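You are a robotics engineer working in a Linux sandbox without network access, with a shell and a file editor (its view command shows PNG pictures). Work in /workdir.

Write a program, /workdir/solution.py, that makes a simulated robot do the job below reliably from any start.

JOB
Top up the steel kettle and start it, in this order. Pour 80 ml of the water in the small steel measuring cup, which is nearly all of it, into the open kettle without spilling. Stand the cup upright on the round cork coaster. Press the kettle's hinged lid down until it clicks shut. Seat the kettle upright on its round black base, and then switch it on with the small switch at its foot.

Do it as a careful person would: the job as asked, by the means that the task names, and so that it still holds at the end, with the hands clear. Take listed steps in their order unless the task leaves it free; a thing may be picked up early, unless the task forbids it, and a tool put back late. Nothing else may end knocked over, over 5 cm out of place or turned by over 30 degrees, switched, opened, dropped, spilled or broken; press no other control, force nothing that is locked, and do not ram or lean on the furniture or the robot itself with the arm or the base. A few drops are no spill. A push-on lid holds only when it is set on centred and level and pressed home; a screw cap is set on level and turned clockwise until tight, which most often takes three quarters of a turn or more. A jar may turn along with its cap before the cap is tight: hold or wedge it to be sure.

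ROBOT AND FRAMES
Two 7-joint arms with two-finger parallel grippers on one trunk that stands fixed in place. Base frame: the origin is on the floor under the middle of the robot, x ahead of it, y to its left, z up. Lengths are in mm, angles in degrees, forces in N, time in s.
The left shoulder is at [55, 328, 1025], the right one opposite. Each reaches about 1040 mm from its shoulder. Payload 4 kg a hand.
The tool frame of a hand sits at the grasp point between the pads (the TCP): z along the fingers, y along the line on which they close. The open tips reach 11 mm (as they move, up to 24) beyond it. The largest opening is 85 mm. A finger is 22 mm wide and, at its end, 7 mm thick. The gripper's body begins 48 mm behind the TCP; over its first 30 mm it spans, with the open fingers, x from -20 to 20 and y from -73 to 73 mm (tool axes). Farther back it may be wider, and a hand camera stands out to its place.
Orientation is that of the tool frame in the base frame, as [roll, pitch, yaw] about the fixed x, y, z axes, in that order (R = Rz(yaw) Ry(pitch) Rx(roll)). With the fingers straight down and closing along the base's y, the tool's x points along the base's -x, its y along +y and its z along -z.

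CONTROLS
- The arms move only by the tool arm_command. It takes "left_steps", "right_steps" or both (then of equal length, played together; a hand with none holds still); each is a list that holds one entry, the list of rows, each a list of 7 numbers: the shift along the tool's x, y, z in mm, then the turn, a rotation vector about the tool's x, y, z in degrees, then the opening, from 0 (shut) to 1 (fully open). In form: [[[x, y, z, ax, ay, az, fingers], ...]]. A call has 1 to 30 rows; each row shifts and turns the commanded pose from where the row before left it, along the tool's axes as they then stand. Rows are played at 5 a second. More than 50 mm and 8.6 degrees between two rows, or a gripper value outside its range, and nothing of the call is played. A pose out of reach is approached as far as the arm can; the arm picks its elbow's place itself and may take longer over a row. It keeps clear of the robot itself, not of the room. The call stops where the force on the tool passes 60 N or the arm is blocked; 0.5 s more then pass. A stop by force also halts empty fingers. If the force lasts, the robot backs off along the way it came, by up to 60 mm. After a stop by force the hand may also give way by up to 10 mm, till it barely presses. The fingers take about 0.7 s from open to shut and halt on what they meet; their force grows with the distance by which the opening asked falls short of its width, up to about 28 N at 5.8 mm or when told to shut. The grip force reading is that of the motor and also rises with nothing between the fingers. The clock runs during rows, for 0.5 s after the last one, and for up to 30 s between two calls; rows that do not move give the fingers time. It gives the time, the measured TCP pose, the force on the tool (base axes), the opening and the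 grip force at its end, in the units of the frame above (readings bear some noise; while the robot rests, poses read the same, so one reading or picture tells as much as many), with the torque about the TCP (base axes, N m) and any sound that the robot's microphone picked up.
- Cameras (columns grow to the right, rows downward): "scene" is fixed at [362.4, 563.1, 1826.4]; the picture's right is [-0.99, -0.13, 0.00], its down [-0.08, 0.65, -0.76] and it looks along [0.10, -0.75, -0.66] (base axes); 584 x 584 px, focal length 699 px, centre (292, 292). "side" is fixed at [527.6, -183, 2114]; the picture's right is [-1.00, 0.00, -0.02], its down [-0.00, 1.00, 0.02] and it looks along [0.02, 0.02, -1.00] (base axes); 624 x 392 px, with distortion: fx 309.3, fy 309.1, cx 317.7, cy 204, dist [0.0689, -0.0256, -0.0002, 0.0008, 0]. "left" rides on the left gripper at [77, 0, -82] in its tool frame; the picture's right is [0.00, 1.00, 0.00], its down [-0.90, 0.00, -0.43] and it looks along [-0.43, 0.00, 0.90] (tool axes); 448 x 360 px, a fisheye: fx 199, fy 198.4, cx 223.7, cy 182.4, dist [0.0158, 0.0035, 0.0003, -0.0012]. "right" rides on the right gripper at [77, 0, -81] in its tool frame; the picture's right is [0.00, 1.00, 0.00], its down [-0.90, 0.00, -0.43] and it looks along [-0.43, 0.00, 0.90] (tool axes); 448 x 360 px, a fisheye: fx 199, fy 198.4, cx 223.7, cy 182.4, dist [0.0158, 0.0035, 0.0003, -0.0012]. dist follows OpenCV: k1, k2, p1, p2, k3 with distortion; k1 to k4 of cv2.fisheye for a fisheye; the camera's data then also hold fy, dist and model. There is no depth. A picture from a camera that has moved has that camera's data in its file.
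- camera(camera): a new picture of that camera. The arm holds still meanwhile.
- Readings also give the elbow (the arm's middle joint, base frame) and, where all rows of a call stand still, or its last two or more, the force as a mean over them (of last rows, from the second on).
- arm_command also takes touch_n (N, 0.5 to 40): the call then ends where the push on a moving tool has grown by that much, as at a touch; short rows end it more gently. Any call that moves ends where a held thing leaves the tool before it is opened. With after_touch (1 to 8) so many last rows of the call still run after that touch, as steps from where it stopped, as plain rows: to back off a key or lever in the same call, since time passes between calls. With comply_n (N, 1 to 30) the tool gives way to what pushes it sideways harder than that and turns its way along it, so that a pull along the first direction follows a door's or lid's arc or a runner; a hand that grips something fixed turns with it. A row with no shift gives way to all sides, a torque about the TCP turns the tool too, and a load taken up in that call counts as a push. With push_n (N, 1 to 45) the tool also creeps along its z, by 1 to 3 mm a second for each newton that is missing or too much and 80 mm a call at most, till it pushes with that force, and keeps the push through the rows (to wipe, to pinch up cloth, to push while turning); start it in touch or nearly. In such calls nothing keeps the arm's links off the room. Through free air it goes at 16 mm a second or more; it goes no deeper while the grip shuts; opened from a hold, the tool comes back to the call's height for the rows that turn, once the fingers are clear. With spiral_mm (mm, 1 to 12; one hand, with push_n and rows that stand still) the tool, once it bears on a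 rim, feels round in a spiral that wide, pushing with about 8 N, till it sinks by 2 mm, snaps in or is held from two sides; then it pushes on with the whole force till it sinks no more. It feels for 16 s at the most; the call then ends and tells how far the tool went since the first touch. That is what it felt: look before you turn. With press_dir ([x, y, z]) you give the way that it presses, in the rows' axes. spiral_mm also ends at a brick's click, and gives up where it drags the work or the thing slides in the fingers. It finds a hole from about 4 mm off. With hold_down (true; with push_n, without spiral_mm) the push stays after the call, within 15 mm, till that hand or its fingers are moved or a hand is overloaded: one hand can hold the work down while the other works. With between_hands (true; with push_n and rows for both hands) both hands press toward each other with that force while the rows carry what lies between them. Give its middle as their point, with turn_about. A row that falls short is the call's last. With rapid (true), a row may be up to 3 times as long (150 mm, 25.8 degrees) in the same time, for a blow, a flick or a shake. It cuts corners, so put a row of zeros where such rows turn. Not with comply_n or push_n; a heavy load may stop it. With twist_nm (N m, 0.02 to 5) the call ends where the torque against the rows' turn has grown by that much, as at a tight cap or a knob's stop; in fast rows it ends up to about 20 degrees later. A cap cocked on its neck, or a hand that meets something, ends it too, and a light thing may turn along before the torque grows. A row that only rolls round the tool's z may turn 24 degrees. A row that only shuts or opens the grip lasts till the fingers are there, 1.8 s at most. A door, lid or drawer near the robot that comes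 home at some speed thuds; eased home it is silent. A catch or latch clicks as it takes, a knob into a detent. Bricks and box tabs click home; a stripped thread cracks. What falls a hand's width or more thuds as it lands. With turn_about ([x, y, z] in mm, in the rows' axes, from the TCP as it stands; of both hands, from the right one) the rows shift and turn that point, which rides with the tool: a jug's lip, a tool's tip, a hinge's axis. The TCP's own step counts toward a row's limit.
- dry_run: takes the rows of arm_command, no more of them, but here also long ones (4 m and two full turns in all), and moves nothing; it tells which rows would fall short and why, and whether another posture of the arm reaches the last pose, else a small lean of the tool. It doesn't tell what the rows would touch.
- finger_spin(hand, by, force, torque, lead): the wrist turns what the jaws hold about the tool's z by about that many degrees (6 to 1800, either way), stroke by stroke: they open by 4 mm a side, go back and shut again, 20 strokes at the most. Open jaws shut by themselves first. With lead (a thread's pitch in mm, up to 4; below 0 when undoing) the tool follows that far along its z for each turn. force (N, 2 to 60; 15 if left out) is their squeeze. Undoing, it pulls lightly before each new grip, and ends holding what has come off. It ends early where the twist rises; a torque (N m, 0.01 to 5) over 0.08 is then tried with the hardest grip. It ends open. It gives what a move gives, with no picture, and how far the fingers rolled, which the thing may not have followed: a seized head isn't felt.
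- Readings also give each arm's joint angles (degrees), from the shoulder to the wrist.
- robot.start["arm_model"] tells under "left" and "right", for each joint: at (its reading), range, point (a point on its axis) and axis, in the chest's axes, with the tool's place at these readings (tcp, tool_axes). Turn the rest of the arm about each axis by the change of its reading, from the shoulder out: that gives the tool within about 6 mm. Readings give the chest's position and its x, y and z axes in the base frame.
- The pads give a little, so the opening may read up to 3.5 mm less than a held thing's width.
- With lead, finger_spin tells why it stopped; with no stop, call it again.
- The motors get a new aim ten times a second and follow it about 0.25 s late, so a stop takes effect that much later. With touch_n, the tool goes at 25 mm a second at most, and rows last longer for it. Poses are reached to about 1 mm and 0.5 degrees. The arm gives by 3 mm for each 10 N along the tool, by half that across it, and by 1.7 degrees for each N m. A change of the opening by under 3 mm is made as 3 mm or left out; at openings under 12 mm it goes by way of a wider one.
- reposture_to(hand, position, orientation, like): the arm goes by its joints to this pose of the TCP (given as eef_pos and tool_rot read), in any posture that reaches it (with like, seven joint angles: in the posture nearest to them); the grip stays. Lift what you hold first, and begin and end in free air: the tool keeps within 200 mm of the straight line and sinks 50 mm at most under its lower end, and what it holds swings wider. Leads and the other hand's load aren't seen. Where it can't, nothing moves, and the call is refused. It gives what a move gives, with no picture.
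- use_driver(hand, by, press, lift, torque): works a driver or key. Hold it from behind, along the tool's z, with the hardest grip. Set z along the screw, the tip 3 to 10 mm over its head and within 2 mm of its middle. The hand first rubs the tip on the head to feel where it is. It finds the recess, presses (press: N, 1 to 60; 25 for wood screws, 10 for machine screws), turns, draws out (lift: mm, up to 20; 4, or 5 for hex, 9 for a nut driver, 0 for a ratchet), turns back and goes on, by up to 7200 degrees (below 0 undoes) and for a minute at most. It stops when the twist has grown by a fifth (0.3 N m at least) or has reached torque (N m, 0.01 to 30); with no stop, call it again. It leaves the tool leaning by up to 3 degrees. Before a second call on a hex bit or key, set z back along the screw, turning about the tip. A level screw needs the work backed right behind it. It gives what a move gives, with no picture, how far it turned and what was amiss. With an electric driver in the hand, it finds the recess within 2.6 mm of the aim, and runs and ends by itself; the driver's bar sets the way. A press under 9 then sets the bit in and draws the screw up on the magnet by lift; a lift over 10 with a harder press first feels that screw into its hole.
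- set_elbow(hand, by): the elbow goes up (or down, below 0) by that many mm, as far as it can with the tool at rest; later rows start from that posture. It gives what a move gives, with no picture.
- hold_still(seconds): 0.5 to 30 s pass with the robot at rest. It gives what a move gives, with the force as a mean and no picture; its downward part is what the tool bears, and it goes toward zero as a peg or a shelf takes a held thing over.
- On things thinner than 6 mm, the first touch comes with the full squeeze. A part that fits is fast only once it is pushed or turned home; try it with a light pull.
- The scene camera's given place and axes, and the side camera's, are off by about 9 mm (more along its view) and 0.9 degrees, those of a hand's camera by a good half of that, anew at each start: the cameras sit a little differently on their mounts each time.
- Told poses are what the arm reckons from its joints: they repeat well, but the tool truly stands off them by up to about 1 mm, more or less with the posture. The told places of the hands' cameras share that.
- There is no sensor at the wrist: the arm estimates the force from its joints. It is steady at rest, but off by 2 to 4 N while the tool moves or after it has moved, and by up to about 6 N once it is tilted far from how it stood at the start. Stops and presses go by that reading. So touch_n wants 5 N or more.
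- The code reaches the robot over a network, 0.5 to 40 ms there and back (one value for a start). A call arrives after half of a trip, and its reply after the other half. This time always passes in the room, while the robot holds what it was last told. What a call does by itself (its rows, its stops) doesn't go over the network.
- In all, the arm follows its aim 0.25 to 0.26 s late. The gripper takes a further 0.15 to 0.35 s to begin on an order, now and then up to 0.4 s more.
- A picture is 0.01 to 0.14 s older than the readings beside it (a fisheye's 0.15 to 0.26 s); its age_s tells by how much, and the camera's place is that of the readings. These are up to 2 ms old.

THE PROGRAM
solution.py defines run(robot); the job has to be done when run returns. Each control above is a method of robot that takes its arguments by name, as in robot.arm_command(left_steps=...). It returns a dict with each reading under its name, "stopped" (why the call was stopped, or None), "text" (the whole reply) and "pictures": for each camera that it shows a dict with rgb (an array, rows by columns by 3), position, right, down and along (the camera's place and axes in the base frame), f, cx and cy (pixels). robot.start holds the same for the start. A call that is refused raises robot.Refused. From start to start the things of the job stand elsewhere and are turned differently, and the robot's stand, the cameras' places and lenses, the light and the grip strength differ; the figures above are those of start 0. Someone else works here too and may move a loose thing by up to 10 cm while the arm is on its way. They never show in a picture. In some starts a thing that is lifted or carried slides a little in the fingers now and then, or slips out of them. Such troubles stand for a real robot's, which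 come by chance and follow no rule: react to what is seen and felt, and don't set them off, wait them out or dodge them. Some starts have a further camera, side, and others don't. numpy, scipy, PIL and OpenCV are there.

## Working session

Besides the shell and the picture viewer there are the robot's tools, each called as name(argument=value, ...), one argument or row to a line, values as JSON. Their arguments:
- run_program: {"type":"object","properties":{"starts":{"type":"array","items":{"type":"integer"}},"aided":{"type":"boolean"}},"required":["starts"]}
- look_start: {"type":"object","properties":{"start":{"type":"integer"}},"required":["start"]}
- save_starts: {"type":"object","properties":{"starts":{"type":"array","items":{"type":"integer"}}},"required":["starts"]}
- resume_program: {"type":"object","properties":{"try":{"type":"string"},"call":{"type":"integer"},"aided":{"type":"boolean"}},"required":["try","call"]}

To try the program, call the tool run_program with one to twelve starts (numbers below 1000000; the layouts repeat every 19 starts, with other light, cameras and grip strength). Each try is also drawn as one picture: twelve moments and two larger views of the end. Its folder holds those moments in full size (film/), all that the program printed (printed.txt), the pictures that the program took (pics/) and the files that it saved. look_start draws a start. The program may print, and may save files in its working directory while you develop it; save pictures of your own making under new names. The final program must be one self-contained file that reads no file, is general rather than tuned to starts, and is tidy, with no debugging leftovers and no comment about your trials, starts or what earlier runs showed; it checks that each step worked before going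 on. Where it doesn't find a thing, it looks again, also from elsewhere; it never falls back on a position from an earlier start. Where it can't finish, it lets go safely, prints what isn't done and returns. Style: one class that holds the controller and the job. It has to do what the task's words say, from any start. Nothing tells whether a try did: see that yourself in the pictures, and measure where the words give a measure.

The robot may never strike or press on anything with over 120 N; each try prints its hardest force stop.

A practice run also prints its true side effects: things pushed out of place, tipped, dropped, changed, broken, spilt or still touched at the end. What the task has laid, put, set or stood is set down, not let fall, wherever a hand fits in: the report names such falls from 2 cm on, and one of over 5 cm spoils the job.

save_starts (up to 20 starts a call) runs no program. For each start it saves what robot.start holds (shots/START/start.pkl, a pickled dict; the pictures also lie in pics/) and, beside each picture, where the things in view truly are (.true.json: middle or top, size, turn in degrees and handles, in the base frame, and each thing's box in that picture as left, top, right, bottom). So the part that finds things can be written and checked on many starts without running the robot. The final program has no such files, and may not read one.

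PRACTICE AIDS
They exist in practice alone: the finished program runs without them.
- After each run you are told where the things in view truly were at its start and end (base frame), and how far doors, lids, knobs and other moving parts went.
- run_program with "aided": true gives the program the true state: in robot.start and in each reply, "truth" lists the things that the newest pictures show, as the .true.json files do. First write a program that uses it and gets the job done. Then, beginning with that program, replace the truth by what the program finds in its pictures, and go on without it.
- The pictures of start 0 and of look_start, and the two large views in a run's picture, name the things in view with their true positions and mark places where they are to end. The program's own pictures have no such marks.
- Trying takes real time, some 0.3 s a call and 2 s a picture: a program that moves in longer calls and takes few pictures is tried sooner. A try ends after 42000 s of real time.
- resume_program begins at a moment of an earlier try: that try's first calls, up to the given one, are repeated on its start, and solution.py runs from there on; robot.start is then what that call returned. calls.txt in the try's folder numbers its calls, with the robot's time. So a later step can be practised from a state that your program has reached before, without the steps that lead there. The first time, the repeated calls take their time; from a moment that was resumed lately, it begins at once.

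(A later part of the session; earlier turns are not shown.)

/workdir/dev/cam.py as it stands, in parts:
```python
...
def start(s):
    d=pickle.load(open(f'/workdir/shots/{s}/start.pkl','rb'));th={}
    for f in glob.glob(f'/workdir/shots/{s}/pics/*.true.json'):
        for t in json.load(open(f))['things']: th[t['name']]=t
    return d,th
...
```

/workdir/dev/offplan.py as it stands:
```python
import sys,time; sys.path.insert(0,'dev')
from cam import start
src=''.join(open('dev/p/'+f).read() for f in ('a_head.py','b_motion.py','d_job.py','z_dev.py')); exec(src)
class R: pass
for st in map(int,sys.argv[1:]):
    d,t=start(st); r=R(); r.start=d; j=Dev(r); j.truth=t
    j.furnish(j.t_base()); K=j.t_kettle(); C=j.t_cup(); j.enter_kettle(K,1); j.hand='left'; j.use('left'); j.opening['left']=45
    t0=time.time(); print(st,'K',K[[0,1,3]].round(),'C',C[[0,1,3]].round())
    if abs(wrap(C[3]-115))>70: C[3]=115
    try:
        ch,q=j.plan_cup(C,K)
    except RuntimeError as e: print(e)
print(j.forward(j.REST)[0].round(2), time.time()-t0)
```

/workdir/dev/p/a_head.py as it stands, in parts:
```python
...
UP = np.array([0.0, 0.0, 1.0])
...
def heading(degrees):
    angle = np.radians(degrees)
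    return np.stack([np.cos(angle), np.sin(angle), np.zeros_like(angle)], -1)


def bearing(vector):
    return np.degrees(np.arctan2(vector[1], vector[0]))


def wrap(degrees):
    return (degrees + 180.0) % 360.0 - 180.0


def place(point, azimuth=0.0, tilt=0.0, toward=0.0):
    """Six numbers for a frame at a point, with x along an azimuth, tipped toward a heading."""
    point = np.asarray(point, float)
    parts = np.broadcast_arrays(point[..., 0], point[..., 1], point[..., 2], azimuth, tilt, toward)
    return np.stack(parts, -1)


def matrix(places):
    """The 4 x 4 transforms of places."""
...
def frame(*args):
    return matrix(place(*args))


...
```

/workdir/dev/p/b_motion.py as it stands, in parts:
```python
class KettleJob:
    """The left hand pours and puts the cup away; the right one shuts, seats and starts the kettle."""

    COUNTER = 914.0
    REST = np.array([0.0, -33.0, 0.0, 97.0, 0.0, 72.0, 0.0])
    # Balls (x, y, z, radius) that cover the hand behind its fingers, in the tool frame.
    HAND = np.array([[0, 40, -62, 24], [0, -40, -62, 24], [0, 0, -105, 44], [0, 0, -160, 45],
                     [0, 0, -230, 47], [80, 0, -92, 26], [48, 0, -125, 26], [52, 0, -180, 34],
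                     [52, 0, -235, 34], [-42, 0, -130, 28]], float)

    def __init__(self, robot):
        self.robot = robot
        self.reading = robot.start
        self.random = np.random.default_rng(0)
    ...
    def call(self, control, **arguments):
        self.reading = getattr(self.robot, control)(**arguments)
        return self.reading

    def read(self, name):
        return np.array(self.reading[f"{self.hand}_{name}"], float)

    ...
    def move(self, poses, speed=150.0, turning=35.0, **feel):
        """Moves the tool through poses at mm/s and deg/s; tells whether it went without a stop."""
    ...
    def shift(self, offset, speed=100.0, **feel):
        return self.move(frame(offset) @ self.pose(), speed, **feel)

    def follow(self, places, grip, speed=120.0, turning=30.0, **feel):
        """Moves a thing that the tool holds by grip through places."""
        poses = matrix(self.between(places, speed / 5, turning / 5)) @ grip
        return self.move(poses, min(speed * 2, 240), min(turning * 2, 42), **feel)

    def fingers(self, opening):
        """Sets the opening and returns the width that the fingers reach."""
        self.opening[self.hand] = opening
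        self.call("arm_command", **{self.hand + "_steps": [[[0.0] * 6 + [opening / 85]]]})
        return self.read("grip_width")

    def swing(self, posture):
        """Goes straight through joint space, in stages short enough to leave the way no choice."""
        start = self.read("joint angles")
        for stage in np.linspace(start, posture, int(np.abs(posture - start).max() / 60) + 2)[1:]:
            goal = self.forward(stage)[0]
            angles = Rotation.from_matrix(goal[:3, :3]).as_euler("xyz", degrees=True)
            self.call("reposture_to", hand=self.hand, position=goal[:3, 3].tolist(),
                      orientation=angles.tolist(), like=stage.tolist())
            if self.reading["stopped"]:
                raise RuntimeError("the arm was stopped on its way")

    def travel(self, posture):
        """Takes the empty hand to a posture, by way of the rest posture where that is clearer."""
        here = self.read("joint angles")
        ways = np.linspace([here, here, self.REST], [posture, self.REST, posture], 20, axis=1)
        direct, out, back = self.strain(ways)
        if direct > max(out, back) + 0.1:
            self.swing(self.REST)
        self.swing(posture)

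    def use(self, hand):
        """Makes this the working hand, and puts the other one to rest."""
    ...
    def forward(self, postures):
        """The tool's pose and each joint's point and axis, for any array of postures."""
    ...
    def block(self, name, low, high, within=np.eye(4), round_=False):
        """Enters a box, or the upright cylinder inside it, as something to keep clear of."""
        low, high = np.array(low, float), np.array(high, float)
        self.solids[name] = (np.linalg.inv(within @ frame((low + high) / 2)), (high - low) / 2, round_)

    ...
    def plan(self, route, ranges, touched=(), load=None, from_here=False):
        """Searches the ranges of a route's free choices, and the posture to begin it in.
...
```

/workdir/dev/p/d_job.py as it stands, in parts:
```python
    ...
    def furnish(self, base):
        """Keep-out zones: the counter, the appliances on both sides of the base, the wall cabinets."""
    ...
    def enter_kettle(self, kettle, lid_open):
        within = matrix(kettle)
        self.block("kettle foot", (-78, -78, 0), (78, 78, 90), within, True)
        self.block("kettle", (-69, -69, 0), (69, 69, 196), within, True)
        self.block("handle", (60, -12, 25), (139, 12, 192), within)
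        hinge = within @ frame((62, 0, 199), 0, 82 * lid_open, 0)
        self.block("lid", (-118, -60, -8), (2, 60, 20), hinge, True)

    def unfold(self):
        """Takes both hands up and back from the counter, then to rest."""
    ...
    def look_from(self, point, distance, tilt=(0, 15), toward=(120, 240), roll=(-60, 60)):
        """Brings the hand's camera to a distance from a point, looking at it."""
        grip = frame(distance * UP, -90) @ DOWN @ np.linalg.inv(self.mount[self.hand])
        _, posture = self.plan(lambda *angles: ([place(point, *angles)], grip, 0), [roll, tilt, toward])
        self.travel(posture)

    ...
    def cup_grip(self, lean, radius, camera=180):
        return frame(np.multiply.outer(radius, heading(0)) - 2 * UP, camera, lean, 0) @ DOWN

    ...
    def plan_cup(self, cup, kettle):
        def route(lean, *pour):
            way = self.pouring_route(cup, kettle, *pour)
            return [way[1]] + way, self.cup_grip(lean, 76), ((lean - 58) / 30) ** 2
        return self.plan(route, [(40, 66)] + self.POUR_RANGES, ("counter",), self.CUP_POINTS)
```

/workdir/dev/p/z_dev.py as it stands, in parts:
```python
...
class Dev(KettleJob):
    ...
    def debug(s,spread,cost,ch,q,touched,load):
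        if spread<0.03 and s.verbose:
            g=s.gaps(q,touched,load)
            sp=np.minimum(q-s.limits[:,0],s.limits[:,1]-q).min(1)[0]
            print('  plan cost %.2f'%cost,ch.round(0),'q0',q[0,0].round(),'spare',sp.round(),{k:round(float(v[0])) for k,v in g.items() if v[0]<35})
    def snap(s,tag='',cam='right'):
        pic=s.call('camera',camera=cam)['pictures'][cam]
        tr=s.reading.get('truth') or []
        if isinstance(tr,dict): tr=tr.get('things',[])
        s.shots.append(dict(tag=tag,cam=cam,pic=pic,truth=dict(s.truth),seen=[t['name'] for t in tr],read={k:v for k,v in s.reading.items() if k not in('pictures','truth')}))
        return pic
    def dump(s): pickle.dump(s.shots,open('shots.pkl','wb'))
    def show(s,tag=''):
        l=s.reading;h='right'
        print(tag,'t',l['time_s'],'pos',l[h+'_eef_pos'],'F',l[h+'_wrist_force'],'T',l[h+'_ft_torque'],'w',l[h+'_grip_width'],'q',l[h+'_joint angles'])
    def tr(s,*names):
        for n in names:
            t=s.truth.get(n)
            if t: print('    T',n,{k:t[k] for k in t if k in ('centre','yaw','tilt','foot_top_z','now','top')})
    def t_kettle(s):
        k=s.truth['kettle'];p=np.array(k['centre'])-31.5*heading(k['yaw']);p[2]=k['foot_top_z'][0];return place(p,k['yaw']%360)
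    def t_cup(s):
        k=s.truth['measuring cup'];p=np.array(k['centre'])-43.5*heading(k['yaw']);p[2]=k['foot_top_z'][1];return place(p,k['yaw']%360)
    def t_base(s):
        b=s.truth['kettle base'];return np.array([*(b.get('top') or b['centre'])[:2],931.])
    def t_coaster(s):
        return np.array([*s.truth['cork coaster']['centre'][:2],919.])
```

```bash
cd /workdir && python - <<'E'
s=open('dev/p/z_dev.py').read()
s=s.replace("sp=np.minimum(q-s.limits[:,0],s.limits[:,1]-q).min(1)[0]","lim=np.array(s.robot.start['arm_model'][s.hand]['range']); sp=np.minimum(q-lim[:,0],lim[:,1]-q).min(1)[0]")
s=s.replace("def snap(s,tag='',cam='right'):\n","def snap(s,tag='',cam=None):\n        cam=cam or s.hand\n").replace("l=s.reading;h='right'","l=s.reading;h=s.hand")
s=s.replace("'spare',sp.round()","'spare',sp.min().round(),sp.argmin()+1")
open('dev/p/z_dev.py','w').write(s)
E
python dev/offplan.py $(seq 0 18) | grep -v '^[0-9]* K'
```

```text
  plan cost 0.83 [ 57. 106.  76.  17. 122.] q0 [ -2.  29. -62. 119. -34. -14.  59.] spare 21.0 4 {'kettle': 9}
  plan cost 0.98 [ 63.  94. 106.   5.  77.] q0 [-10.  41. -62. 112.  40.  -8.   4.] spare 29.0 4 {'kettle': 9, 'lid': 31}
  plan cost 0.84 [58. 92. 81. 14. 81.] q0 [-35.  54. -77. 101.   0.  30.  67.] spare 40.0 4 {'kettle': 9}
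  plan cost 1.13 [48. 89. 86. 14. 51.] q0 [  7.  46. -36.  66. -22.  81. 102.] spare 34.0 4 {'left appliances': 23, 'kettle': 9, 'lid': 30}
  plan cost 1.94 [49. 94. 83.  9. 73.] q0 [  6.   0. -20. 132. -79.  28. 105.] spare 6.0 4 {'kettle': 9, 'lid': 9}
  plan cost 1.14 [53. 86. 84. 11. 53.] q0 [  3.  18. -62. 126. -47. -12.  59.] spare 13.0 4 {'kettle': 9, 'lid': 31}
  plan cost 0.82 [59. 97. 78. 17. 78.] q0 [-16.  35. -65. 117. -11.  -7.  47.] spare 23.0 4 {'kettle': 9}
  plan cost 1.53 [43. 94. 84. 17. 73.] q0 [ 29.  -3.  -9. 130. -56.  23.  74.] spare 7.0 4 {'kettle': 9, 'lid': 29}
  plan cost 1.03 [59. 95. 81. 15. 62.] q0 [  1.  47. -53.  87. -15.  13.  60.] spare 30.0 4 {'left appliances': 27, 'kettle': 9, 'lid': 34}
  plan cost 1.00 [54. 91. 80. 16. 49.] q0 [-50.  33. -84. 126. -14.   7.  58.] spare 13.0 4 {'kettle': 9}
  plan cost 0.97 [62. 84. 86.  9. 78.] q0 [-10.  36. -72. 126. -18. -19.  52.] spare 14.0 4 {'kettle': 9}
  plan cost 1.15 [64. 98. 96. 16. 58.] q0 [ 42.  41. -36.  93. -76. -61.  63.] spare 44.0 4 {'kettle': 9, 'lid': 21}
  plan cost 0.92 [61. 93. 85. 10. 85.] q0 [-62.  47. -77. 116. -24.  23.  88.] spare 25.0 4 {'kettle': 9, 'lid': 31}
  plan cost 1.24 [54. 98. 84.  9. 35.] q0 [ 13.  63. -26.  30. -30.  97.  96.] spare 20.0 6 {'left appliances': 23, 'kettle': 9, 'lid': 20}
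  plan cost 1.18 [ 48. 104.  90.  19.  58.] q0 [  33.   45.  -70.   94.   88.   93. -117.] spare 24.0 6 {'kettle': 9}
  plan cost 1.07 [53. 91. 81. 17. 89.] q0 [ -2.  20. -65. 125. -49. -11.  65.] spare 14.0 4 {'kettle': 9, 'lid': 28}
  plan cost 1.09 [55. 89. 82. 17. 91.] q0 [ -6.  24. -72. 127. -48. -17.  65.] spare 12.0 4 {'kettle': 9, 'lid': 32}
  plan cost 1.29 [52. 93. 83. 13. 81.] q0 [ 22.  11. -14. 123. -91.  21. 113.] spare 16.0 4 {'kettle': 9, 'lid': 19}
  plan cost 0.91 [ 62. 100.  83.  11.  85.] q0 [-26.  42. -73. 119. -11.  -9.  56.] spare 22.0 4 {'kettle': 9, 'lid': 33}
[[ 7.20000e-01  0.00000e+00  6.90000e-01  3.28360e+02]
 [ 0.00000e+00 -1.00000e+00 -0.00000e+00  3.28550e+02]
 [ 6.90000e-01  0.00000e+00 -7.20000e-01  1.29282e+03]
 [ 0.00000e+00  0.00000e+00  0.00000e+00  1.00000e+00]] 0.8670721054077148
```

```bash
cd /workdir && cat > dev/mk.sh <<'E'
#!/bin/bash
cd /workdir/dev; cat p/a_head.py p/b_motion.py $(ls p/c_*.py 2>/dev/null) p/d_job.py p/z_dev.py $1 > ../solution.py
E
chmod +x dev/mk.sh; cat > dev/e7.py <<'E'
def run(robot):
    d=Dev(robot)
    try:
        d.unfold(); d.show('rest'); d.snap('rest')
        d.furnish(d.t_base()); K=d.t_kettle(); C=d.t_cup(); d.enter_kettle(K,1); d.use('right')
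        d.look_from(C[:3],135,tilt=(0,3),roll=(-180,180)); d.show(); d.snap('cuptop')
        d.shift(100*UP); d.snap('cuptop2')
        d.use('left'); d.fingers(45)
        (lean,*pour),q=d.plan_cup(C,K); grip=d.cup_grip(lean,76)
        d.travel(q); d.show('hover'); print(q.round(1)); d.snap('hover')
        g=matrix(C)@grip
        d.move(g@frame((0,0,-45))); d.snap('pre'); d.move(g,40); d.snap('open'); print(d.fingers(0)); d.snap('grip'); d.tr('measuring cup')
        up=C[:3]+UP*60; w=C[3]+pour[1]
        d.follow([C,place(up,C[3])],grip,40); d.call('hold_still',seconds=1); d.snap('level'); d.tr('measuring cup')
        t0=0
        for t in (15,25,30,33,36,39,42,100):
            d.follow([place(up,C[3],t0,w),place(up,C[3],t,w)],grip,turning=10); t0=t; d.call('hold_still',seconds=1.5); d.snap('tilt%d'%t); d.tr('measuring cup'); print(d.reading['text'].split('\n')[-1])
        d.follow([place(up,C[3],t0,w),place(up,C[3],0,w)],grip); d.snap('empty'); d.snap('scene','scene')
    finally: d.dump()
E
dev/mk.sh e7.py
```

```text
(no output)
```

run_program(
  starts=[1],
  aided=true,
)

```text
start 1: the program crashed; ended at 23 s after 7 calls; force stops 0; side effects: none; picture: runs/008_start1/film.png
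truly, at the start (base frame, mm): measuring cup middle [474.0, -164.0, 940.0], turned 106.0 degrees; kettle middle [539.0, -350.0, 1012.0], turned -180.0 degrees; cork coaster middle [473.0, 237.0, 916.0], turned -35.0 degrees; kettle lid middle [517.0, -351.0, 1170.0], turned to 81.9 degrees (shut 0.0, open 82.0); kettle base top [841.0, -366.0, 931.0], turned 180.0 degrees; kettle switch middle [515.0, -253.0, 936.0], turned to -0.0 degrees (shut 0.0, open 14.0); knotted salt sachet middle [525.0, 485.0, 955.0], turned 180.0 degrees; broccoli floret middle [732.0, 187.0, 1052.0], turned -104.0 degrees; blender base dial middle [717.0, -182.0, 984.0], turned to 0.0 degrees (shut 0.0, open 140.0); broccoli floret middle [752.0, 208.0, 1008.0], turned -107.0 degrees; broccoli floret middle [733.0, 151.0, 1013.0], turned -31.0 degrees; crumpled freezer bag middle [620.0, 640.0, 931.0], turned 180.0 degrees; broccoli floret middle [775.0, 164.0, 1038.0], turned 90.0 degrees; broccoli floret middle [791.0, 216.0, 1027.0], turned 177.0 degrees
truly, at the end (base frame, mm): measuring cup middle [474.0, -164.0, 940.0], turned 106.0 degrees; kettle middle [539.0, -350.0, 1012.0], turned -180.0 degrees; cork coaster middle [473.0, 237.0, 916.0], turned -35.0 degrees; kettle lid middle [517.0, -351.0, 1170.0], turned to 81.9 degrees (shut 0.0, open 82.0); kettle base top [841.0, -366.0, 931.0], turned 180.0 degrees; kettle switch middle [515.0, -253.0, 936.0], turned to -0.0 degrees (shut 0.0, open 14.0); coffee maker brew button middle [460.0, -700.0, 1186.0], slid to -0.0 (shut 0.0, open 3.0); knotted salt sachet middle [525.0, 485.0, 955.0], turned 180.0 degrees
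truly, parts that move: kettle lid turns from 0 (shut) to 82 (open) degrees: 81.9 at the start, 81.9 to 81.9 on the way, 81.9 at the end; kettle switch turns from 0 (shut) to 14 (open) degrees: -0 at the start, -0 to -0 on the way, -0 at the end; blender base dial turns from 0 (shut) to 140 (open) degrees: 0 at the start, 0 to 0 on the way, 0 at the end; coffee maker brew button slides from 0 (shut) to 3 (open) mm: -0 at the start, -0 to -0 on the way, -0 at the end
rest t 23.2 pos [328.3, -328.4, 1292.8] F [-0.1, -1.6, -0.1] T [0.29, -0.07, 0.21] w 85.2 q [-0.7, -33.1, -0.2, 97.0, -0.4, 72.0, 0.1]
  plan cost 0.18 [-47.   3. 133.] q0 [   6.   24.  -47.  102. -132.  -73.   62.] spare 43.0 4 {}
Traceback (most recent call last):
  File "solution.py", line 387, in run
    d.look_from(C[:3],135,tilt=(0,3),roll=(-180,180)); d.show(); d.snap('cuptop')
    ~~~~~~~~~~~^^^^^^^^^^^^^^^^^^^^^^^^^^^^^^^^^^^^^^
  File "solution.py", line 300, in look_from
    self.travel(posture)
    ~~~~~~~~~~~^^^^^^^^^
  File "solution.py", line 129, in travel
    here = self.read("joint angles")
  File "solution.py", line 77, in read
    return np.array(self.reading[f"{self.hand}_{name}"], float)
                    ~~~~~~~~~~~~^^^^^^^^^^^^^^^^^^^^^^^
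KeyError: 'right_joint angles'
```

```bash
cd /workdir && python - <<'E'
s=open('dev/p/b_motion.py').read()
s=s.replace("self.reading = getattr(self.robot, control)(**arguments)","self.reading = {**self.reading, **getattr(self.robot, control)(**arguments)}")
open('dev/p/b_motion.py','w').write(s)
E
dev/mk.sh e7.py
```

```text
(no output)
```

run_program(
  starts=[1],
  aided=true,
)

```text
start 1: the program ran to its end; ended at 99 s after 57 calls; force stops 0; side effects: spilled 90 ml or g; measuring cup is still touched; something was spilt; picture: runs/009_start1/film.png
truly, at the start (base frame, mm): measuring cup middle [474.0, -164.0, 940.0], turned 106.0 degrees; kettle middle [539.0, -350.0, 1012.0], turned -180.0 degrees; cork coaster middle [473.0, 237.0, 916.0], turned -35.0 degrees; kettle lid middle [517.0, -351.0, 1170.0], turned to 81.9 degrees (shut 0.0, open 82.0); kettle base top [841.0, -366.0, 931.0], turned 180.0 degrees; kettle switch middle [515.0, -253.0, 936.0], turned to -0.0 degrees (shut 0.0, open 14.0); knotted salt sachet middle [525.0, 485.0, 955.0], turned 180.0 degrees; broccoli floret middle [732.0, 187.0, 1052.0], turned -104.0 degrees; blender base dial middle [717.0, -182.0, 984.0], turned to 0.0 degrees (shut 0.0, open 140.0); broccoli floret middle [752.0, 208.0, 1008.0], turned -107.0 degrees; broccoli floret middle [733.0, 151.0, 1013.0], turned -31.0 degrees; crumpled freezer bag middle [620.0, 640.0, 931.0], turned 180.0 degrees; broccoli floret middle [775.0, 164.0, 1038.0], turned 90.0 degrees; broccoli floret middle [791.0, 216.0, 1027.0], turned 177.0 degrees
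truly, at the end (base frame, mm): measuring cup middle [477.0, -164.0, 1000.0], turned 106.0 degrees; kettle middle [539.0, -350.0, 1012.0], turned -180.0 degrees; cork coaster middle [473.0, 237.0, 916.0], turned -35.0 degrees; kettle lid middle [517.0, -351.0, 1170.0], turned to 81.9 degrees (shut 0.0, open 82.0); kettle base top [841.0, -366.0, 931.0], turned 180.0 degrees; kettle switch middle [515.0, -253.0, 936.0], turned to 0.0 degrees (shut 0.0, open 14.0); blender base dial middle [717.0, -182.0, 984.0], turned to 0.0 degrees (shut 0.0, open 140.0); blender base middle [815.0, -165.0, 996.0], turned -80.0 degrees; broccoli floret middle [761.0, 71.0, 1022.0], turned 12.0 degrees; broccoli floret middle [791.0, 44.0, 1037.0], turned 105.0 degrees; broccoli floret middle [750.0, 107.0, 988.0], turned 165.0 degrees; broccoli floret middle [780.0, 72.0, 981.0], turned -123.0 degrees; breakfast top drawer middle [628.0, -17.0, 704.0], slid to 0.0 (shut 0.0, open 400.0); broccoli floret middle [762.0, 116.0, 1032.0], turned -129.0 degrees; broccoli floret middle [733.0, 151.0, 1013.0], turned -31.0 degrees; broccoli floret middle [824.0, 46.0, 1005.0], turned -75.0 degrees
truly, parts that move: kettle lid turns from 0 (shut) to 82 (open) degrees: 81.9 at the start, 81.9 to 81.9 on the way, 81.9 at the end; kettle switch turns from 0 (shut) to 14 (open) degrees: -0 at the start, -0 to -0 on the way, 0 at the end; blender base dial turns from 0 (shut) to 140 (open) degrees: 0 at the start, 0 to 0 on the way, 0 at the end; coffee maker brew button slides from 0 (shut) to 3 (open) mm: -0 at the start, -0 to -0 on the way, -0 at the end; breakfast top drawer slides from 0 (shut) to 400 (open) mm: 0 at the start, 0 to 0 on the way, 0 at the end; mug cupboard left door turns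 from 0 (shut) to 100 (open) degrees: 0 at the start, 0 to 0 on the way, 0 at the end
rest t 23.2 pos [328.3, -328.4, 1292.8] F [-0.1, -1.6, -0.1] T [0.29, -0.07, 0.21] w 85.2 q [-0.7, -33.1, -0.2, 97.0, -0.4, 72.0, 0.1]
  plan cost 0.18 [-47.   3. 133.] q0 [   6.   24.  -47.  102. -132.  -73.   62.] spare 43.0 4 {}
 t 32.9 pos [460.9, -180.3, 993.3] F [1.2, 0.0, 1.1] T [0.13, 0.1, -0.02] w 85.2 q [7.7, 23.8, -45.2, 102.2, -132.7, -72.9, 62.1]
  plan cost 0.94 [62. 94. 85.  8. 67.] q0 [-12.  44. -69. 111. -22.  -4.  68.] spare 30.0 4 {'kettle': 9}
hover t 52.1 pos [464.6, -132.8, 1032.1] F [-0.6, 0.1, 0.8] T [-0.19, 0.28, 0.05] w 45.1 q [-11.7, 43.4, -67.7, 111.3, -11.8, -3.7, 57.4]
[-12.1  44.1 -68.7 111.4 -22.2  -4.3  68.3]
18.4
    T measuring cup {'centre': [477.0, -163.0, 940.0], 'yaw': 106.0, 'tilt': 0, 'foot_top_z': [914.0, 967.0]}
    T measuring cup {'centre': [477.0, -163.0, 1000.0], 'yaw': 107.0, 'tilt': 0, 'foot_top_z': [973.0, 1027.0]}
    T measuring cup {'centre': [484.0, -161.0, 1001.0], 'yaw': 106.0, 'tilt': 15, 'foot_top_z': [964.0, 1038.0]}
taken
    T measuring cup {'centre': [488.0, -161.0, 1001.0], 'yaw': 106.0, 'tilt': 24, 'foot_top_z': [958.0, 1044.0]}
taken
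    T measuring cup {'centre': [491.0, -159.0, 1002.0], 'yaw': 106.0, 'tilt': 30, 'foot_top_z': [957.0, 1047.0]}
taken
    T measuring cup {'centre': [492.0, -161.0, 1002.0], 'yaw': 106.0, 'tilt': 33, 'foot_top_z': [955.0, 1048.0]}
taken
    T measuring cup {'centre': [493.0, -159.0, 1003.0], 'yaw': 105.0, 'tilt': 36, 'foot_top_z': [956.0, 1051.0]}
taken
    T measuring cup {'centre': [494.0, -160.0, 1004.0], 'yaw': 106.0, 'tilt': 39, 'foot_top_z': [955.0, 1053.0]}
taken
    T measuring cup {'centre': [495.0, -159.0, 1004.0], 'yaw': 105.0, 'tilt': 42, 'foot_top_z': [954.0, 1054.0]}
taken
    T measuring cup {'centre': [508.0, -156.0, 1028.0], 'yaw': 101.0, 'tilt': 100, 'foot_top_z': [978.0, 1079.0]}
taken
```

```bash
cd /workdir && cat > dev/sh.py <<'E'
import sys,pickle,cv2,numpy as np,glob
# usage: sh.py run cols scale tag[,crop x0 y0 x1 y1] ...
run=glob.glob('/workdir/runs/'+sys.argv[1]+'*')[0]; cols=int(sys.argv[2]); sc=float(sys.argv[3])
S=pickle.load(open(run+'/shots.pkl','rb')); ims=[]
for a in sys.argv[4:]:
    t,*c=a.split(','); 
    for s in ([S[int(t)]] if t.lstrip('-').isdigit() else [s for s in S if s['tag']==t]):
        im=s['pic']['rgb'][...,::-1]
        if c: x0,y0,x1,y1=map(int,c); im=im[y0:y1,x0:x1]
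        im=cv2.resize(im,None,fx=sc,fy=sc,interpolation=cv2.INTER_CUBIC); cv2.putText(im,s['tag'],(3,14),0,0.5,(0,255,255),1); ims.append(im)
H=max(i.shape[0] for i in ims);W=max(i.shape[1] for i in ims);t=[]
for i in ims: a=np.zeros((H,W,3),np.uint8);a[:i.shape[0],:i.shape[1]]=i;t.append(a)
while len(t)%cols:t.append(np.zeros((H,W,3),np.uint8))
cv2.imwrite('/workdir/dev/a.jpg',np.vstack([np.hstack(t[k:k+cols]) for k in range(0,len(t),cols)]),[1,93])
E
python dev/sh.py 009 3 1 rest cuptop cuptop2 hover pre level
```

```text
(no output)
```

View /workdir/dev/a.jpg

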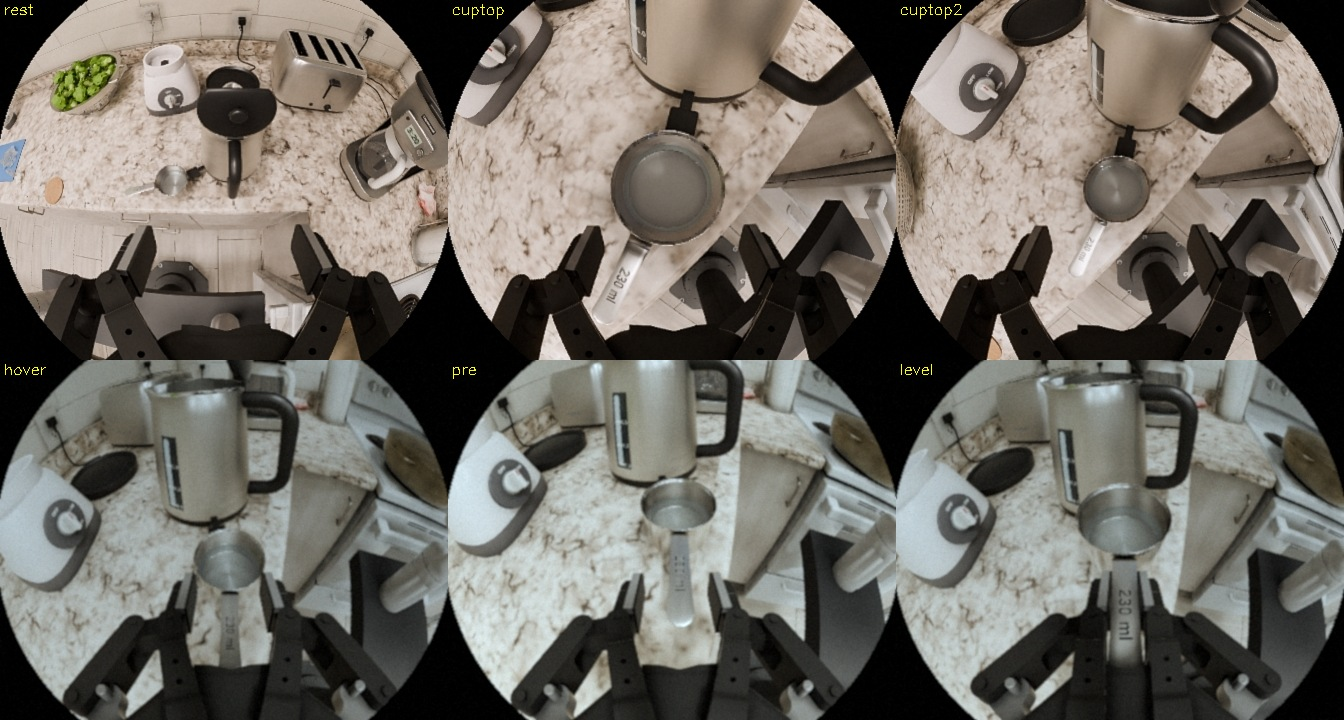

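```bash
cd /workdir && python dev/sh.py 009 4 2.6 cuptop,158,120,288,250 level,160,105,290,235 tilt15,160,105,290,235 tilt25,160,105,290,235 tilt30,160,105,290,235 tilt36,160,105,290,235 tilt42,160,105,290,235 empty,160,105,290,235 && python - <<'E'
import pickle,numpy as np
S=pickle.load(open('/workdir/runs/009_start1/shots.pkl','rb'))
for s in S[3:9]: print(s['tag'],s['read']['left_eef_pos'],s['read']['left_tool_rot'],s['truth']['measuring cup'].get('handles'))
print(S[3]['read']['text'])
E
```

```text
hover [464.6, -132.8, 1032.1] [179.8, -61.5, -73.9] [[461.0, -117.0, 964.0]]
pre [454.8, -94.5, 985.5] [-179.9, -61.8, -74.1] [[461.0, -117.0, 964.0]]
open [465.1, -133.0, 963.5] [179.9, -61.8, -73.9] [[461.0, -117.0, 964.0]]
grip [464.7, -133.0, 963.8] [180.0, -61.8, -74.2] [[463.0, -117.0, 964.0]]
level [465.2, -132.6, 1023.7] [179.9, -61.2, -73.6] [[463.0, -116.0, 1024.0]]
tilt15 [466.1, -132.3, 1022.7] [-149.2, -59.4, -101.0] [[464.0, -116.0, 1023.0]]
taken
```

View /workdir/dev/a.jpg

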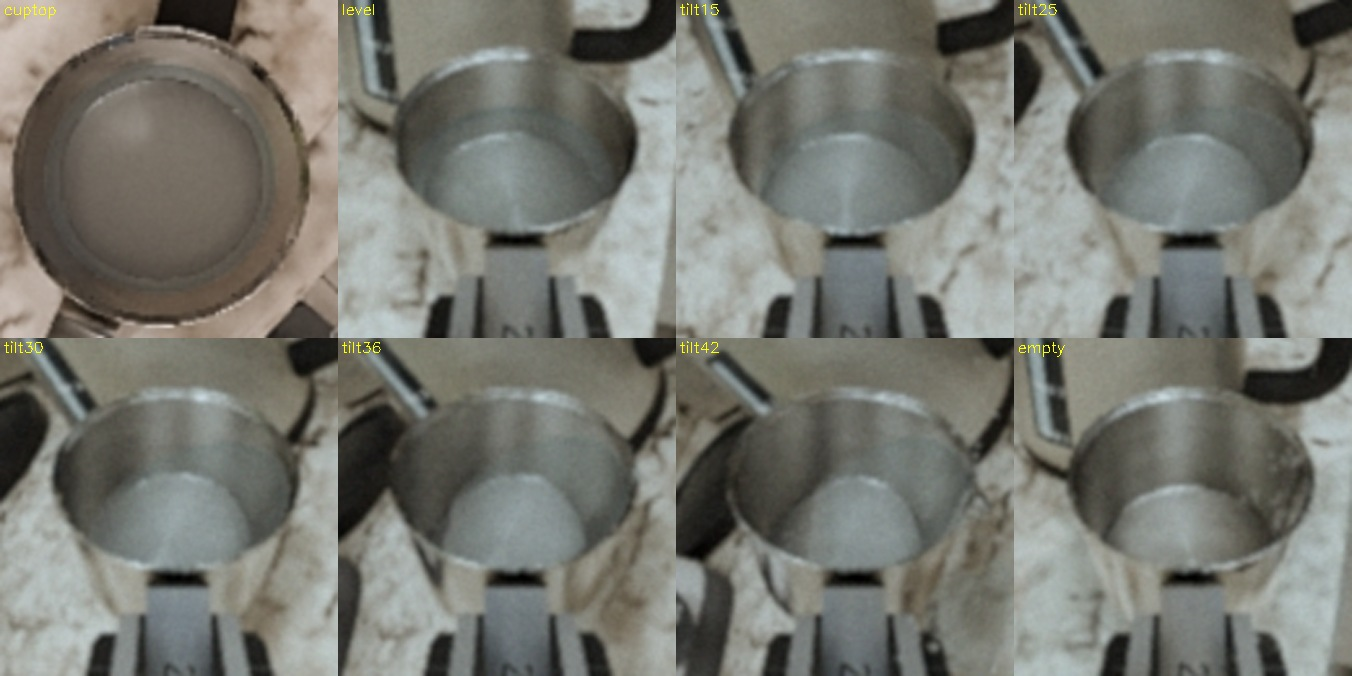

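```bash
cd /workdir && cat > dev/t1.py <<'E'
import sys,time; sys.path.insert(0,'dev')
from cam import start
src=''.join(open('dev/p/'+f).read() for f in ('a_head.py','b_motion.py','d_job.py','z_dev.py')); exec(src)
class R: pass
d,t=start(0); r=R(); r.start=d; j=Dev(r); j.hand='right'
for q in ([0,-33,0,97,0,72,0],[-32,-15,0,78,0,82,-70],[-8,-5,0,68,0,82,70],[-15,-10,0,72,0,88,0],[-35,-15,0,78,0,85,60],[5,-12,0,75,0,85,-60]):
    T,P,A=j.forward(np.array(q,float)); c=T@j.mount['right']; print(q,'tcp',T[:3,3].round(),'wrist',P[5].round(),'cam',c[:3,3].round(),'hit',(c[:3,3]+c[:3,2]*(914-c[2,3])/c[2,2]).round())
E
python dev/t1.py
```

```text
[0, -33, 0, 97, 0, 72, 0] tcp [ 328. -329. 1293.] wrist [ 113. -329. 1516.] cam [ 327. -328. 1405.] hit [ 492. -330.  914.]
[-32, -15, 0, 78, 0, 82, -70] tcp [ 356. -513. 1321.] wrist [ 206. -420. 1574.] cam [ 297. -562. 1402.] hit [ 622. -484.  914.]
[-8, -5, 0, 68, 0, 82, 70] tcp [ 477. -387. 1333.] wrist [ 301. -363. 1587.] cam [ 462. -312. 1415.] hit [ 669. -589.  914.]
[-15, -10, 0, 72, 0, 88, 0] tcp [ 407. -422. 1319.] wrist [ 258. -382. 1587.] cam [ 433. -428. 1428.] hit [ 472. -440.  914.]
[-35, -15, 0, 78, 0, 85, 60] tcp [ 335. -521. 1312.] wrist [ 201. -427. 1574.] cam [ 365. -460. 1401.] hit [ 382. -724.  914.]
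[5, -12, 0, 75, 0, 85, -60] tcp [ 415. -297. 1317.] wrist [ 252. -312. 1579.] cam [ 411. -365. 1406.] hit [ 557. -144.  914.]
```

```bash
cd /workdir && cat > dev/p/d_job.py <<'E'
    # ---------------------------------------------------------------- surroundings

    def furnish(self, base):
        """Keep-out zones: the counter, what stands along it, and the wall cabinets."""
        x, y, top, far = base[0], base[1], self.COUNTER, 2000.0
        self.block("counter", (x - 430, -far, 0), (far, far, top))
        self.block("left appliances", (x - 135, y + 92, 0), (far, far, top + 170))
        self.block("right appliances", (x - 90, -far, 0), (far, y - 125, top + 200))
        self.block("far left", (x - 370, y + 800, 0), (far, far, top + 90))
        self.block("corner", (-far, -far, 0), (far, y - 315, top + 375))
        self.block("wall cabinets", (x - 190, -far, top + 630), (far, far, 3000))
        self.block("mast", (-200, -110, 0), (110, 110, 3000))

    def enter_kettle(self, kettle, lid_open):
        within = matrix(kettle)
        self.block("kettle foot", (-78, -78, 0), (78, 78, 90), within, True)
        self.block("kettle", (-69, -69, 0), (69, 69, 196), within, True)
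        self.block("handle", (60, -12, 25), (139, 12, 192), within)
        hinge = within @ frame((62, 0, 199), 0, 82 * lid_open, 0)
        self.block("lid", (-118, -60, -8), (2, 60, 20), hinge, True)

    def enter_cup(self, cup):
        self.block("cup", (-39, -39, -52), (39, 39, 0), matrix(cup), True)
        self.block("cup handle", (39, -9, -4), (126, 9, 0), matrix(cup))

    def forget(self, *names):
        for name in names:
            self.solids.pop(name, None)

    def unfold(self):
        """Takes the hand up and back from the counter, then to rest."""
        self.shift(130 * UP)
        self.shift((300 - self.read("eef_pos")[0]) * heading(0))
        self.reposture(self.REST)

    def look_from(self, point, distance, tilt=(0, 15), toward=(120, 240), roll=(-70, 70)):
        """Brings the hand's camera to a distance from a point, looking at it."""
        grip = frame(distance * UP, -90) @ DOWN @ np.linalg.inv(self.mount[self.hand])
        _, posture = self.plan(lambda *angles: ([place(point, *angles)], grip, 0), [roll, tilt, toward])
        self.travel(posture)

    # ---------------------------------------------------------------- the cup

    CUP_POINTS = np.array([[*(27 * heading(a)[:2]), z] for a in range(0, 360, 45) for z in (-12, -40)]
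                          + [[x, 0, -2] for x in (95, 115)])

    def cup_grip(self, lean, radius, camera=180):
        return frame(np.multiply.outer(radius, heading(0)) - 2 * UP, camera, lean, 0) @ DOWN

    def turn_cup(self, cup):
        """Turns the cup where it stands, so that its handle points to the left hand."""
        self.use("right")
        self.fingers(45)

        def route(azimuth, way, camera, lean):
            azimuth = cup[3] + wrap(azimuth - cup[3])
            azimuth = azimuth - 360 * np.sign(azimuth - cup[3]) * (way > 0.8)
            above = cup[:3] + 75 * UP
            return ([place(above, cup[3]), cup, place(cup[:3], azimuth), place(above, azimuth)],
                    self.cup_grip(lean, 66, 180 * np.round(camera)), (lean / 30) ** 2 + ((azimuth % 360 - 95) / 60) ** 2)

        self.forget("cup", "cup handle")
        choices, posture = self.plan(route, [(75, 125), (0, 1), (0, 1), (-15, 15)], ("counter",), self.CUP_POINTS)
        (above, down, turned, clear), grip, _ = route(*choices)
        self.enter_cup(cup)
        self.travel(posture)
        self.snap("turn hover")
        self.follow([above, down], grip, touch_n=12)
        print("turn grip", self.fingers(0))
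        self.follow([down, down + place(2 * UP), turned + place(2 * UP), turned], grip, turning=25)
        self.fingers(45)
        self.snap("turned")
        self.follow([turned, clear], grip)

    def tipped(self, kettle, azimuth, toward, aside, tilt):
        """The cup's place when it is tipped by tilt with its lip over the kettle's opening."""
        lean = np.radians(tilt)
        lip = kettle[:3] - 14 * heading(toward) - np.multiply.outer(aside, heading(kettle[3]))
        lip = lip + UP * (196 + 10 + 52 * max(np.cos(lean), 0.2))
        return place(lip - 39 * (np.cos(lean) * heading(toward) - np.sin(lean) * UP), azimuth, tilt, toward)

    POUR_RANGES = [(50, 170), (70, 130), (5, 20), (20, 140)]

    def pouring_way(self, cup, kettle, azimuth, lip, aside, side):
        """From where the cup is, up beside the kettle, level to over its opening, and tipping."""
        toward = azimuth + lip
        tipping = [self.tipped(kettle, azimuth, toward, aside, tilt) for tilt in (0, 40, 85)]
        beside = kettle[:3] + 150 * heading(side)
        beside[..., 2] = tipping[0][..., 2]
        above = cup[:3] + UP * max(0.0, self.COUNTER + 110 - cup[2])
        return [place(cup[:3], cup[3], 0, toward), place(above, cup[3], 0, toward),
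                place(beside, azimuth, 0, toward)] + tipping

    def take_cup(self, cup, kettle):
        self.use("left")
        self.fingers(45)

        def route(lean, *pour):
            way = self.pouring_way(cup, kettle, *pour)
            return [way[1]] + way, self.cup_grip(lean, 76), ((lean - 56) / 30) ** 2

        self.forget("cup", "cup handle")
        (lean, *_), posture = self.plan(route, [(40, 64)] + self.POUR_RANGES, ("counter",), self.CUP_POINTS)
        grip = self.cup_grip(lean, 76)
        self.enter_cup(cup)
        self.travel(posture)
        self.forget("cup", "cup handle")
        self.snap("cup hover")
        self.follow([cup + place(58 * UP), cup], grip, touch_n=12)
        self.snap("cup open")
        print("cup grip", self.fingers(0))
        self.snap("cup grip")
        self.follow([cup, cup + place(15 * UP)], grip, 40)
        self.call("hold_still", seconds=1.5)
        self.snap("cup lifted")
        return grip

    def held(self, grip):
        """The place of a thing that the tool holds about upright."""
        pose = self.pose() @ np.linalg.inv(grip)
        return place(pose[:3, 3], bearing(pose[:3, 0]) % 360)

    def pour(self, grip, kettle, last):
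        cup = self.held(grip)
        choices, _ = self.plan(lambda *pour: (self.pouring_way(cup, kettle, *pour), grip, 0), self.POUR_RANGES,
                               ("counter",), self.CUP_POINTS, from_here=True)
        way = self.pouring_way(cup, kettle, *choices)
        azimuth, lip, aside, _ = choices

        def tip(start, end, turning):
            tilts = np.linspace(start, end, int(abs(end - start) / 8) + 2)
            self.follow([self.tipped(kettle, azimuth, azimuth + lip, aside, t) for t in tilts], grip, turning=turning)

        self.follow(way[:3], grip, 80, 20)
        self.snap("beside")
        self.follow(way[2:4], grip, 80, 20)
        self.snap("over")
        tip(0, 25, 15)
        tip(25, last, 6)
        tip(last, last, 6)
        self.call("hold_still", seconds=4)
        self.snap("poured")
        tip(last, 0, 20)
        self.follow([way[3], way[2]], grip, 80, 20)
        self.call("hold_still", seconds=1)
        self.snap("after")

    def put_cup(self, grip, coaster):
        cup = self.held(grip)

        def route(azimuth):
            down = place(coaster + 52 * UP, azimuth)
            clear = down + place(55 * UP)
            return [cup, down + place(90 * UP), down, clear], grip, 0

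        choices, _ = self.plan(route, [(30, 200)], ("counter",), self.CUP_POINTS, from_here=True)
        (start, above, down, clear), _, _ = route(*choices)
        self.follow([start, above], grip)
        self.snap("over coaster")
        self.follow([above, down + place(8 * UP)], grip, 60)
        self.follow([down + place(8 * UP), down - place(0.5 * UP)], grip, 10, touch_n=6)
        self.snap("on coaster")
        self.fingers(45)
        self.follow([down, clear], grip, 60)
        self.snap("left on coaster")

    # ---------------------------------------------------------------- the kettle

    TIP = frame(24 * UP) @ DOWN  # the tool's pose when its shut fingertips are at a place

    def press(self, force):
        """Presses straight down with growing force until something clicks."""
        for limit in force:
            self.shift(-30 * UP, 8, touch_n=limit)
            self.show("press")
            if "click" in self.reading["text"]:
                return True
        return False

    def shut_lid(self, kettle):
        self.use("right")
        self.fingers(0)

        def route(roll, lean, upright, side):
            toward = kettle[3] + side
            spots = [(115, 335, lean), (100, 297, lean), (12, 292, lean), (0, 275, upright), (-13, 240, upright)]
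            way = [place(kettle[:3] + r * heading(kettle[3]) + z * UP, toward + 180 + roll, tilt, toward)
                   for r, z, tilt in spots]
            return way, self.TIP, (upright / 30) ** 2 + (side / 60) ** 2

        choices, posture = self.plan(route, [(-20, 20), (35, 55), (5, 35), (-45, 45)], ("lid",))
        way = route(*choices)[0]
        self.travel(posture)
        self.snap("lid hover")
        self.follow(way[:2], self.TIP, 80)
        self.follow(way[1:3], self.TIP, 40)
        self.follow(way[2:], self.TIP, 80)
        self.snap("over knob")
        print("lid click", self.press((20, 32, 40)))
        self.snap("lid pressed")
        self.shift(60 * UP)
        self.snap("lid shut")
        self.enter_kettle(kettle, 0)

    KETTLE_POINTS = np.array([[*(r * heading(a)[:2]), z] for a in range(0, 360, 30) for r, z in ((66, 12), (52, 184))]
                             + [[*(113 * heading(-60)[:2]), 24], [127, 0, 70], [122, 0, 155]])

    def kettle_grip(self, skew, lean):
        return frame((88, 0, 179), skew, lean, skew - 90) @ DOWN

    def carrying_way(self, kettle, base, azimuth):
        height = base[2] + 20
        lifted = place((*kettle[:2], height), kettle[3])
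        front = place((max(kettle[0], base[0] - 230), base[1] - 5, height), azimuth)
        return [kettle, lifted, front, place((*base[:2], height), azimuth), place(base, azimuth)]

    def seat_kettle(self, kettle, base):
        self.use("right")
        self.fingers(55)

        def route(skew, lean, azimuth):
            way = self.carrying_way(kettle, base, azimuth)
            back = [np.concatenate([70 * heading(a + skew - 90) + 15 * UP, np.zeros(np.shape(skew) + (3,))], -1)
                    for a in (kettle[3], azimuth)]
            return ([way[0] + back[0]] + way + [way[-1] + back[1]], self.kettle_grip(skew, lean),
                    ((skew - 20) / 30) ** 2 + ((azimuth - 222) / 20) ** 2)

        self.forget("kettle foot", "kettle", "handle", "lid")
        choices, posture = self.plan(route, [(12, 32), (72, 88), (205, 235)], ("counter",), self.KETTLE_POINTS)
        (before, *way, after), grip, _ = route(*choices)
        self.enter_kettle(kettle, 0)
        self.travel(posture)
        self.snap("kettle hover")
        self.follow([before, kettle], grip, touch_n=12)
        self.snap("kettle open")
        print("kettle grip", self.fingers(0))
        self.snap("kettle grip")
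        self.follow(way[:2], grip, 30)
        self.show("lifted")
        self.snap("kettle lifted")
        self.tr("kettle")
        self.follow(way[1:3], grip, 70, 20)
        self.snap("kettle front")
        self.follow(way[2:4], grip, 70, 20)
        self.follow(way[3:4], grip, 20)
        self.show("over base")
        self.snap("over base")
        self.tr("kettle")
        self.shift(-35 * UP, 10, touch_n=11)
        self.show("down")
        self.snap("on base")
        self.tr("kettle")
        self.fingers(55)
        self.follow([way[-1], after], grip, 60)
        self.snap("released")
        self.tr("kettle")

    def switch_on(self, kettle):
        self.fingers(0)
        spot = kettle[:3] + 115 * heading(kettle[3] - 60) + 26 * UP

        def route(roll, lean, side):
            toward = kettle[3] - 60 + side
            away = 90 * (np.cos(np.radians(lean))[..., None] * UP + np.sin(np.radians(lean))[..., None] * heading(toward))
            way = [place(spot + offset, toward + 180 + roll, lean, toward) for offset in (away + 14 * UP, 14 * UP, -10 * UP)]
            return way, self.TIP, ((lean - 35) / 40) ** 2

        choices, posture = self.plan(route, [(-180, 180), (15, 55), (-30, 40)], ("counter",))
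        way = route(*choices)[0]
        self.travel(posture)
        self.snap("switch hover")
        self.follow(way[:2], self.TIP, 60)
        self.snap("over switch")
        print("switch click", self.press((8, 16, 26)))
        self.snap("switch pressed")
        self.tr("kettle switch", "kettle")
        self.follow(way[1::-1], self.TIP, 60)
        self.snap("switched")

E
python - <<'E'
s=open('/workdir/dev/p/b_motion.py').read()
a=s.index('    def swing(self'); b=s.index('    def travel(self')
s=s[:a]+'''    def reposture(self, posture):
        goal = self.forward(posture)[0]
        angles = Rotation.from_matrix(goal[:3, :3]).as_euler("xyz", degrees=True)
        self.call("reposture_to", hand=self.hand, position=goal[:3, 3].tolist(),
                  orientation=angles.tolist(), like=posture.tolist())
        if self.reading["stopped"]:
            raise RuntimeError("the arm was stopped on its way")

    def swing(self, posture):
        """Goes straight through joint space, in stages short enough to leave the way no choice."""
        start = self.read("joint angles")
        for stage in np.linspace(start, posture, int(np.abs(posture - start).max() / 60) + 2)[1:]:
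            self.reposture(stage)

'''+s[b:]
s=s.replace('''    # Balls (x, y''','''    SURVEY = np.array([REST, [8, -10, 0, 74, 0, 82, -60], [33, -12, 0, 76, 0, 85, 50]])
    # Balls (x, y''')
open('/workdir/dev/p/b_motion.py','w').write(s)
E
cat > dev/e8.py <<'E'
DUMP=False; LAST=80
def run(robot):
    d=Dev(robot)
    try:
        for d.hand in ('left','right'): d.unfold()
        for h in ('left','right'):
            d.use(h)
            for i,q in enumerate(d.SURVEY):
                if i: d.swing(q)
                d.snap('survey')
        d.furnish(d.t_base()); K=d.t_kettle(); C=d.t_cup(); d.enter_kettle(K,1); d.enter_cup(C)
        d.look_from(K[:3]+196*UP,280); d.snap('kettle top'); K=d.t_kettle(); d.enter_kettle(K,1)
        d.look_from(C[:3],200,roll=(-120,120)); d.snap('cup top'); C=d.t_cup()
        if abs(wrap(C[3]-115))>70: d.turn_cup(C); C=d.t_cup(); d.enter_cup(C)
        grip=d.take_cup(C,K)
        if DUMP:
            c=d.held(grip); up=c[:3]+60*UP
            d.follow([c,place(up,c[3],0,c[3]+90),place(up,c[3],105,c[3]+90)],grip); d.call('hold_still',seconds=3); d.follow([place(up,c[3],105,c[3]+90),place(up,c[3],0,c[3]+90)],grip); d.snap('empty')
        else: d.pour(grip,K,LAST)
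        d.put_cup(grip,d.t_coaster()); d.tr('measuring cup','cork coaster'); d.enter_cup(d.t_cup())
        d.use('right'); d.look_from(K[:3]+196*UP,280); d.snap('kettle top2'); K=d.t_kettle(); d.enter_kettle(K,1)
        d.shut_lid(K); d.tr('kettle','kettle lid')
        B=d.t_base(); d.look_from(B,330,tilt=(15,35)); d.snap('base'); B=d.t_base()
        d.look_from(K[:3]+196*UP,230); d.snap('kettle shut'); K=d.t_kettle(); d.enter_kettle(K,0)
        d.seat_kettle(K,B); K=d.t_kettle(); d.enter_kettle(K,0); print('base',B,'K',K)
        d.look_from(K[:3]+100*UP,330,tilt=(20,40)); d.snap('seated')
        d.switch_on(K)
        d.travel(d.REST); d.snap('end'); d.snap('scene','scene')
    finally: d.dump()
E
dev/mk.sh e8.py
```

```text
(no output)
```

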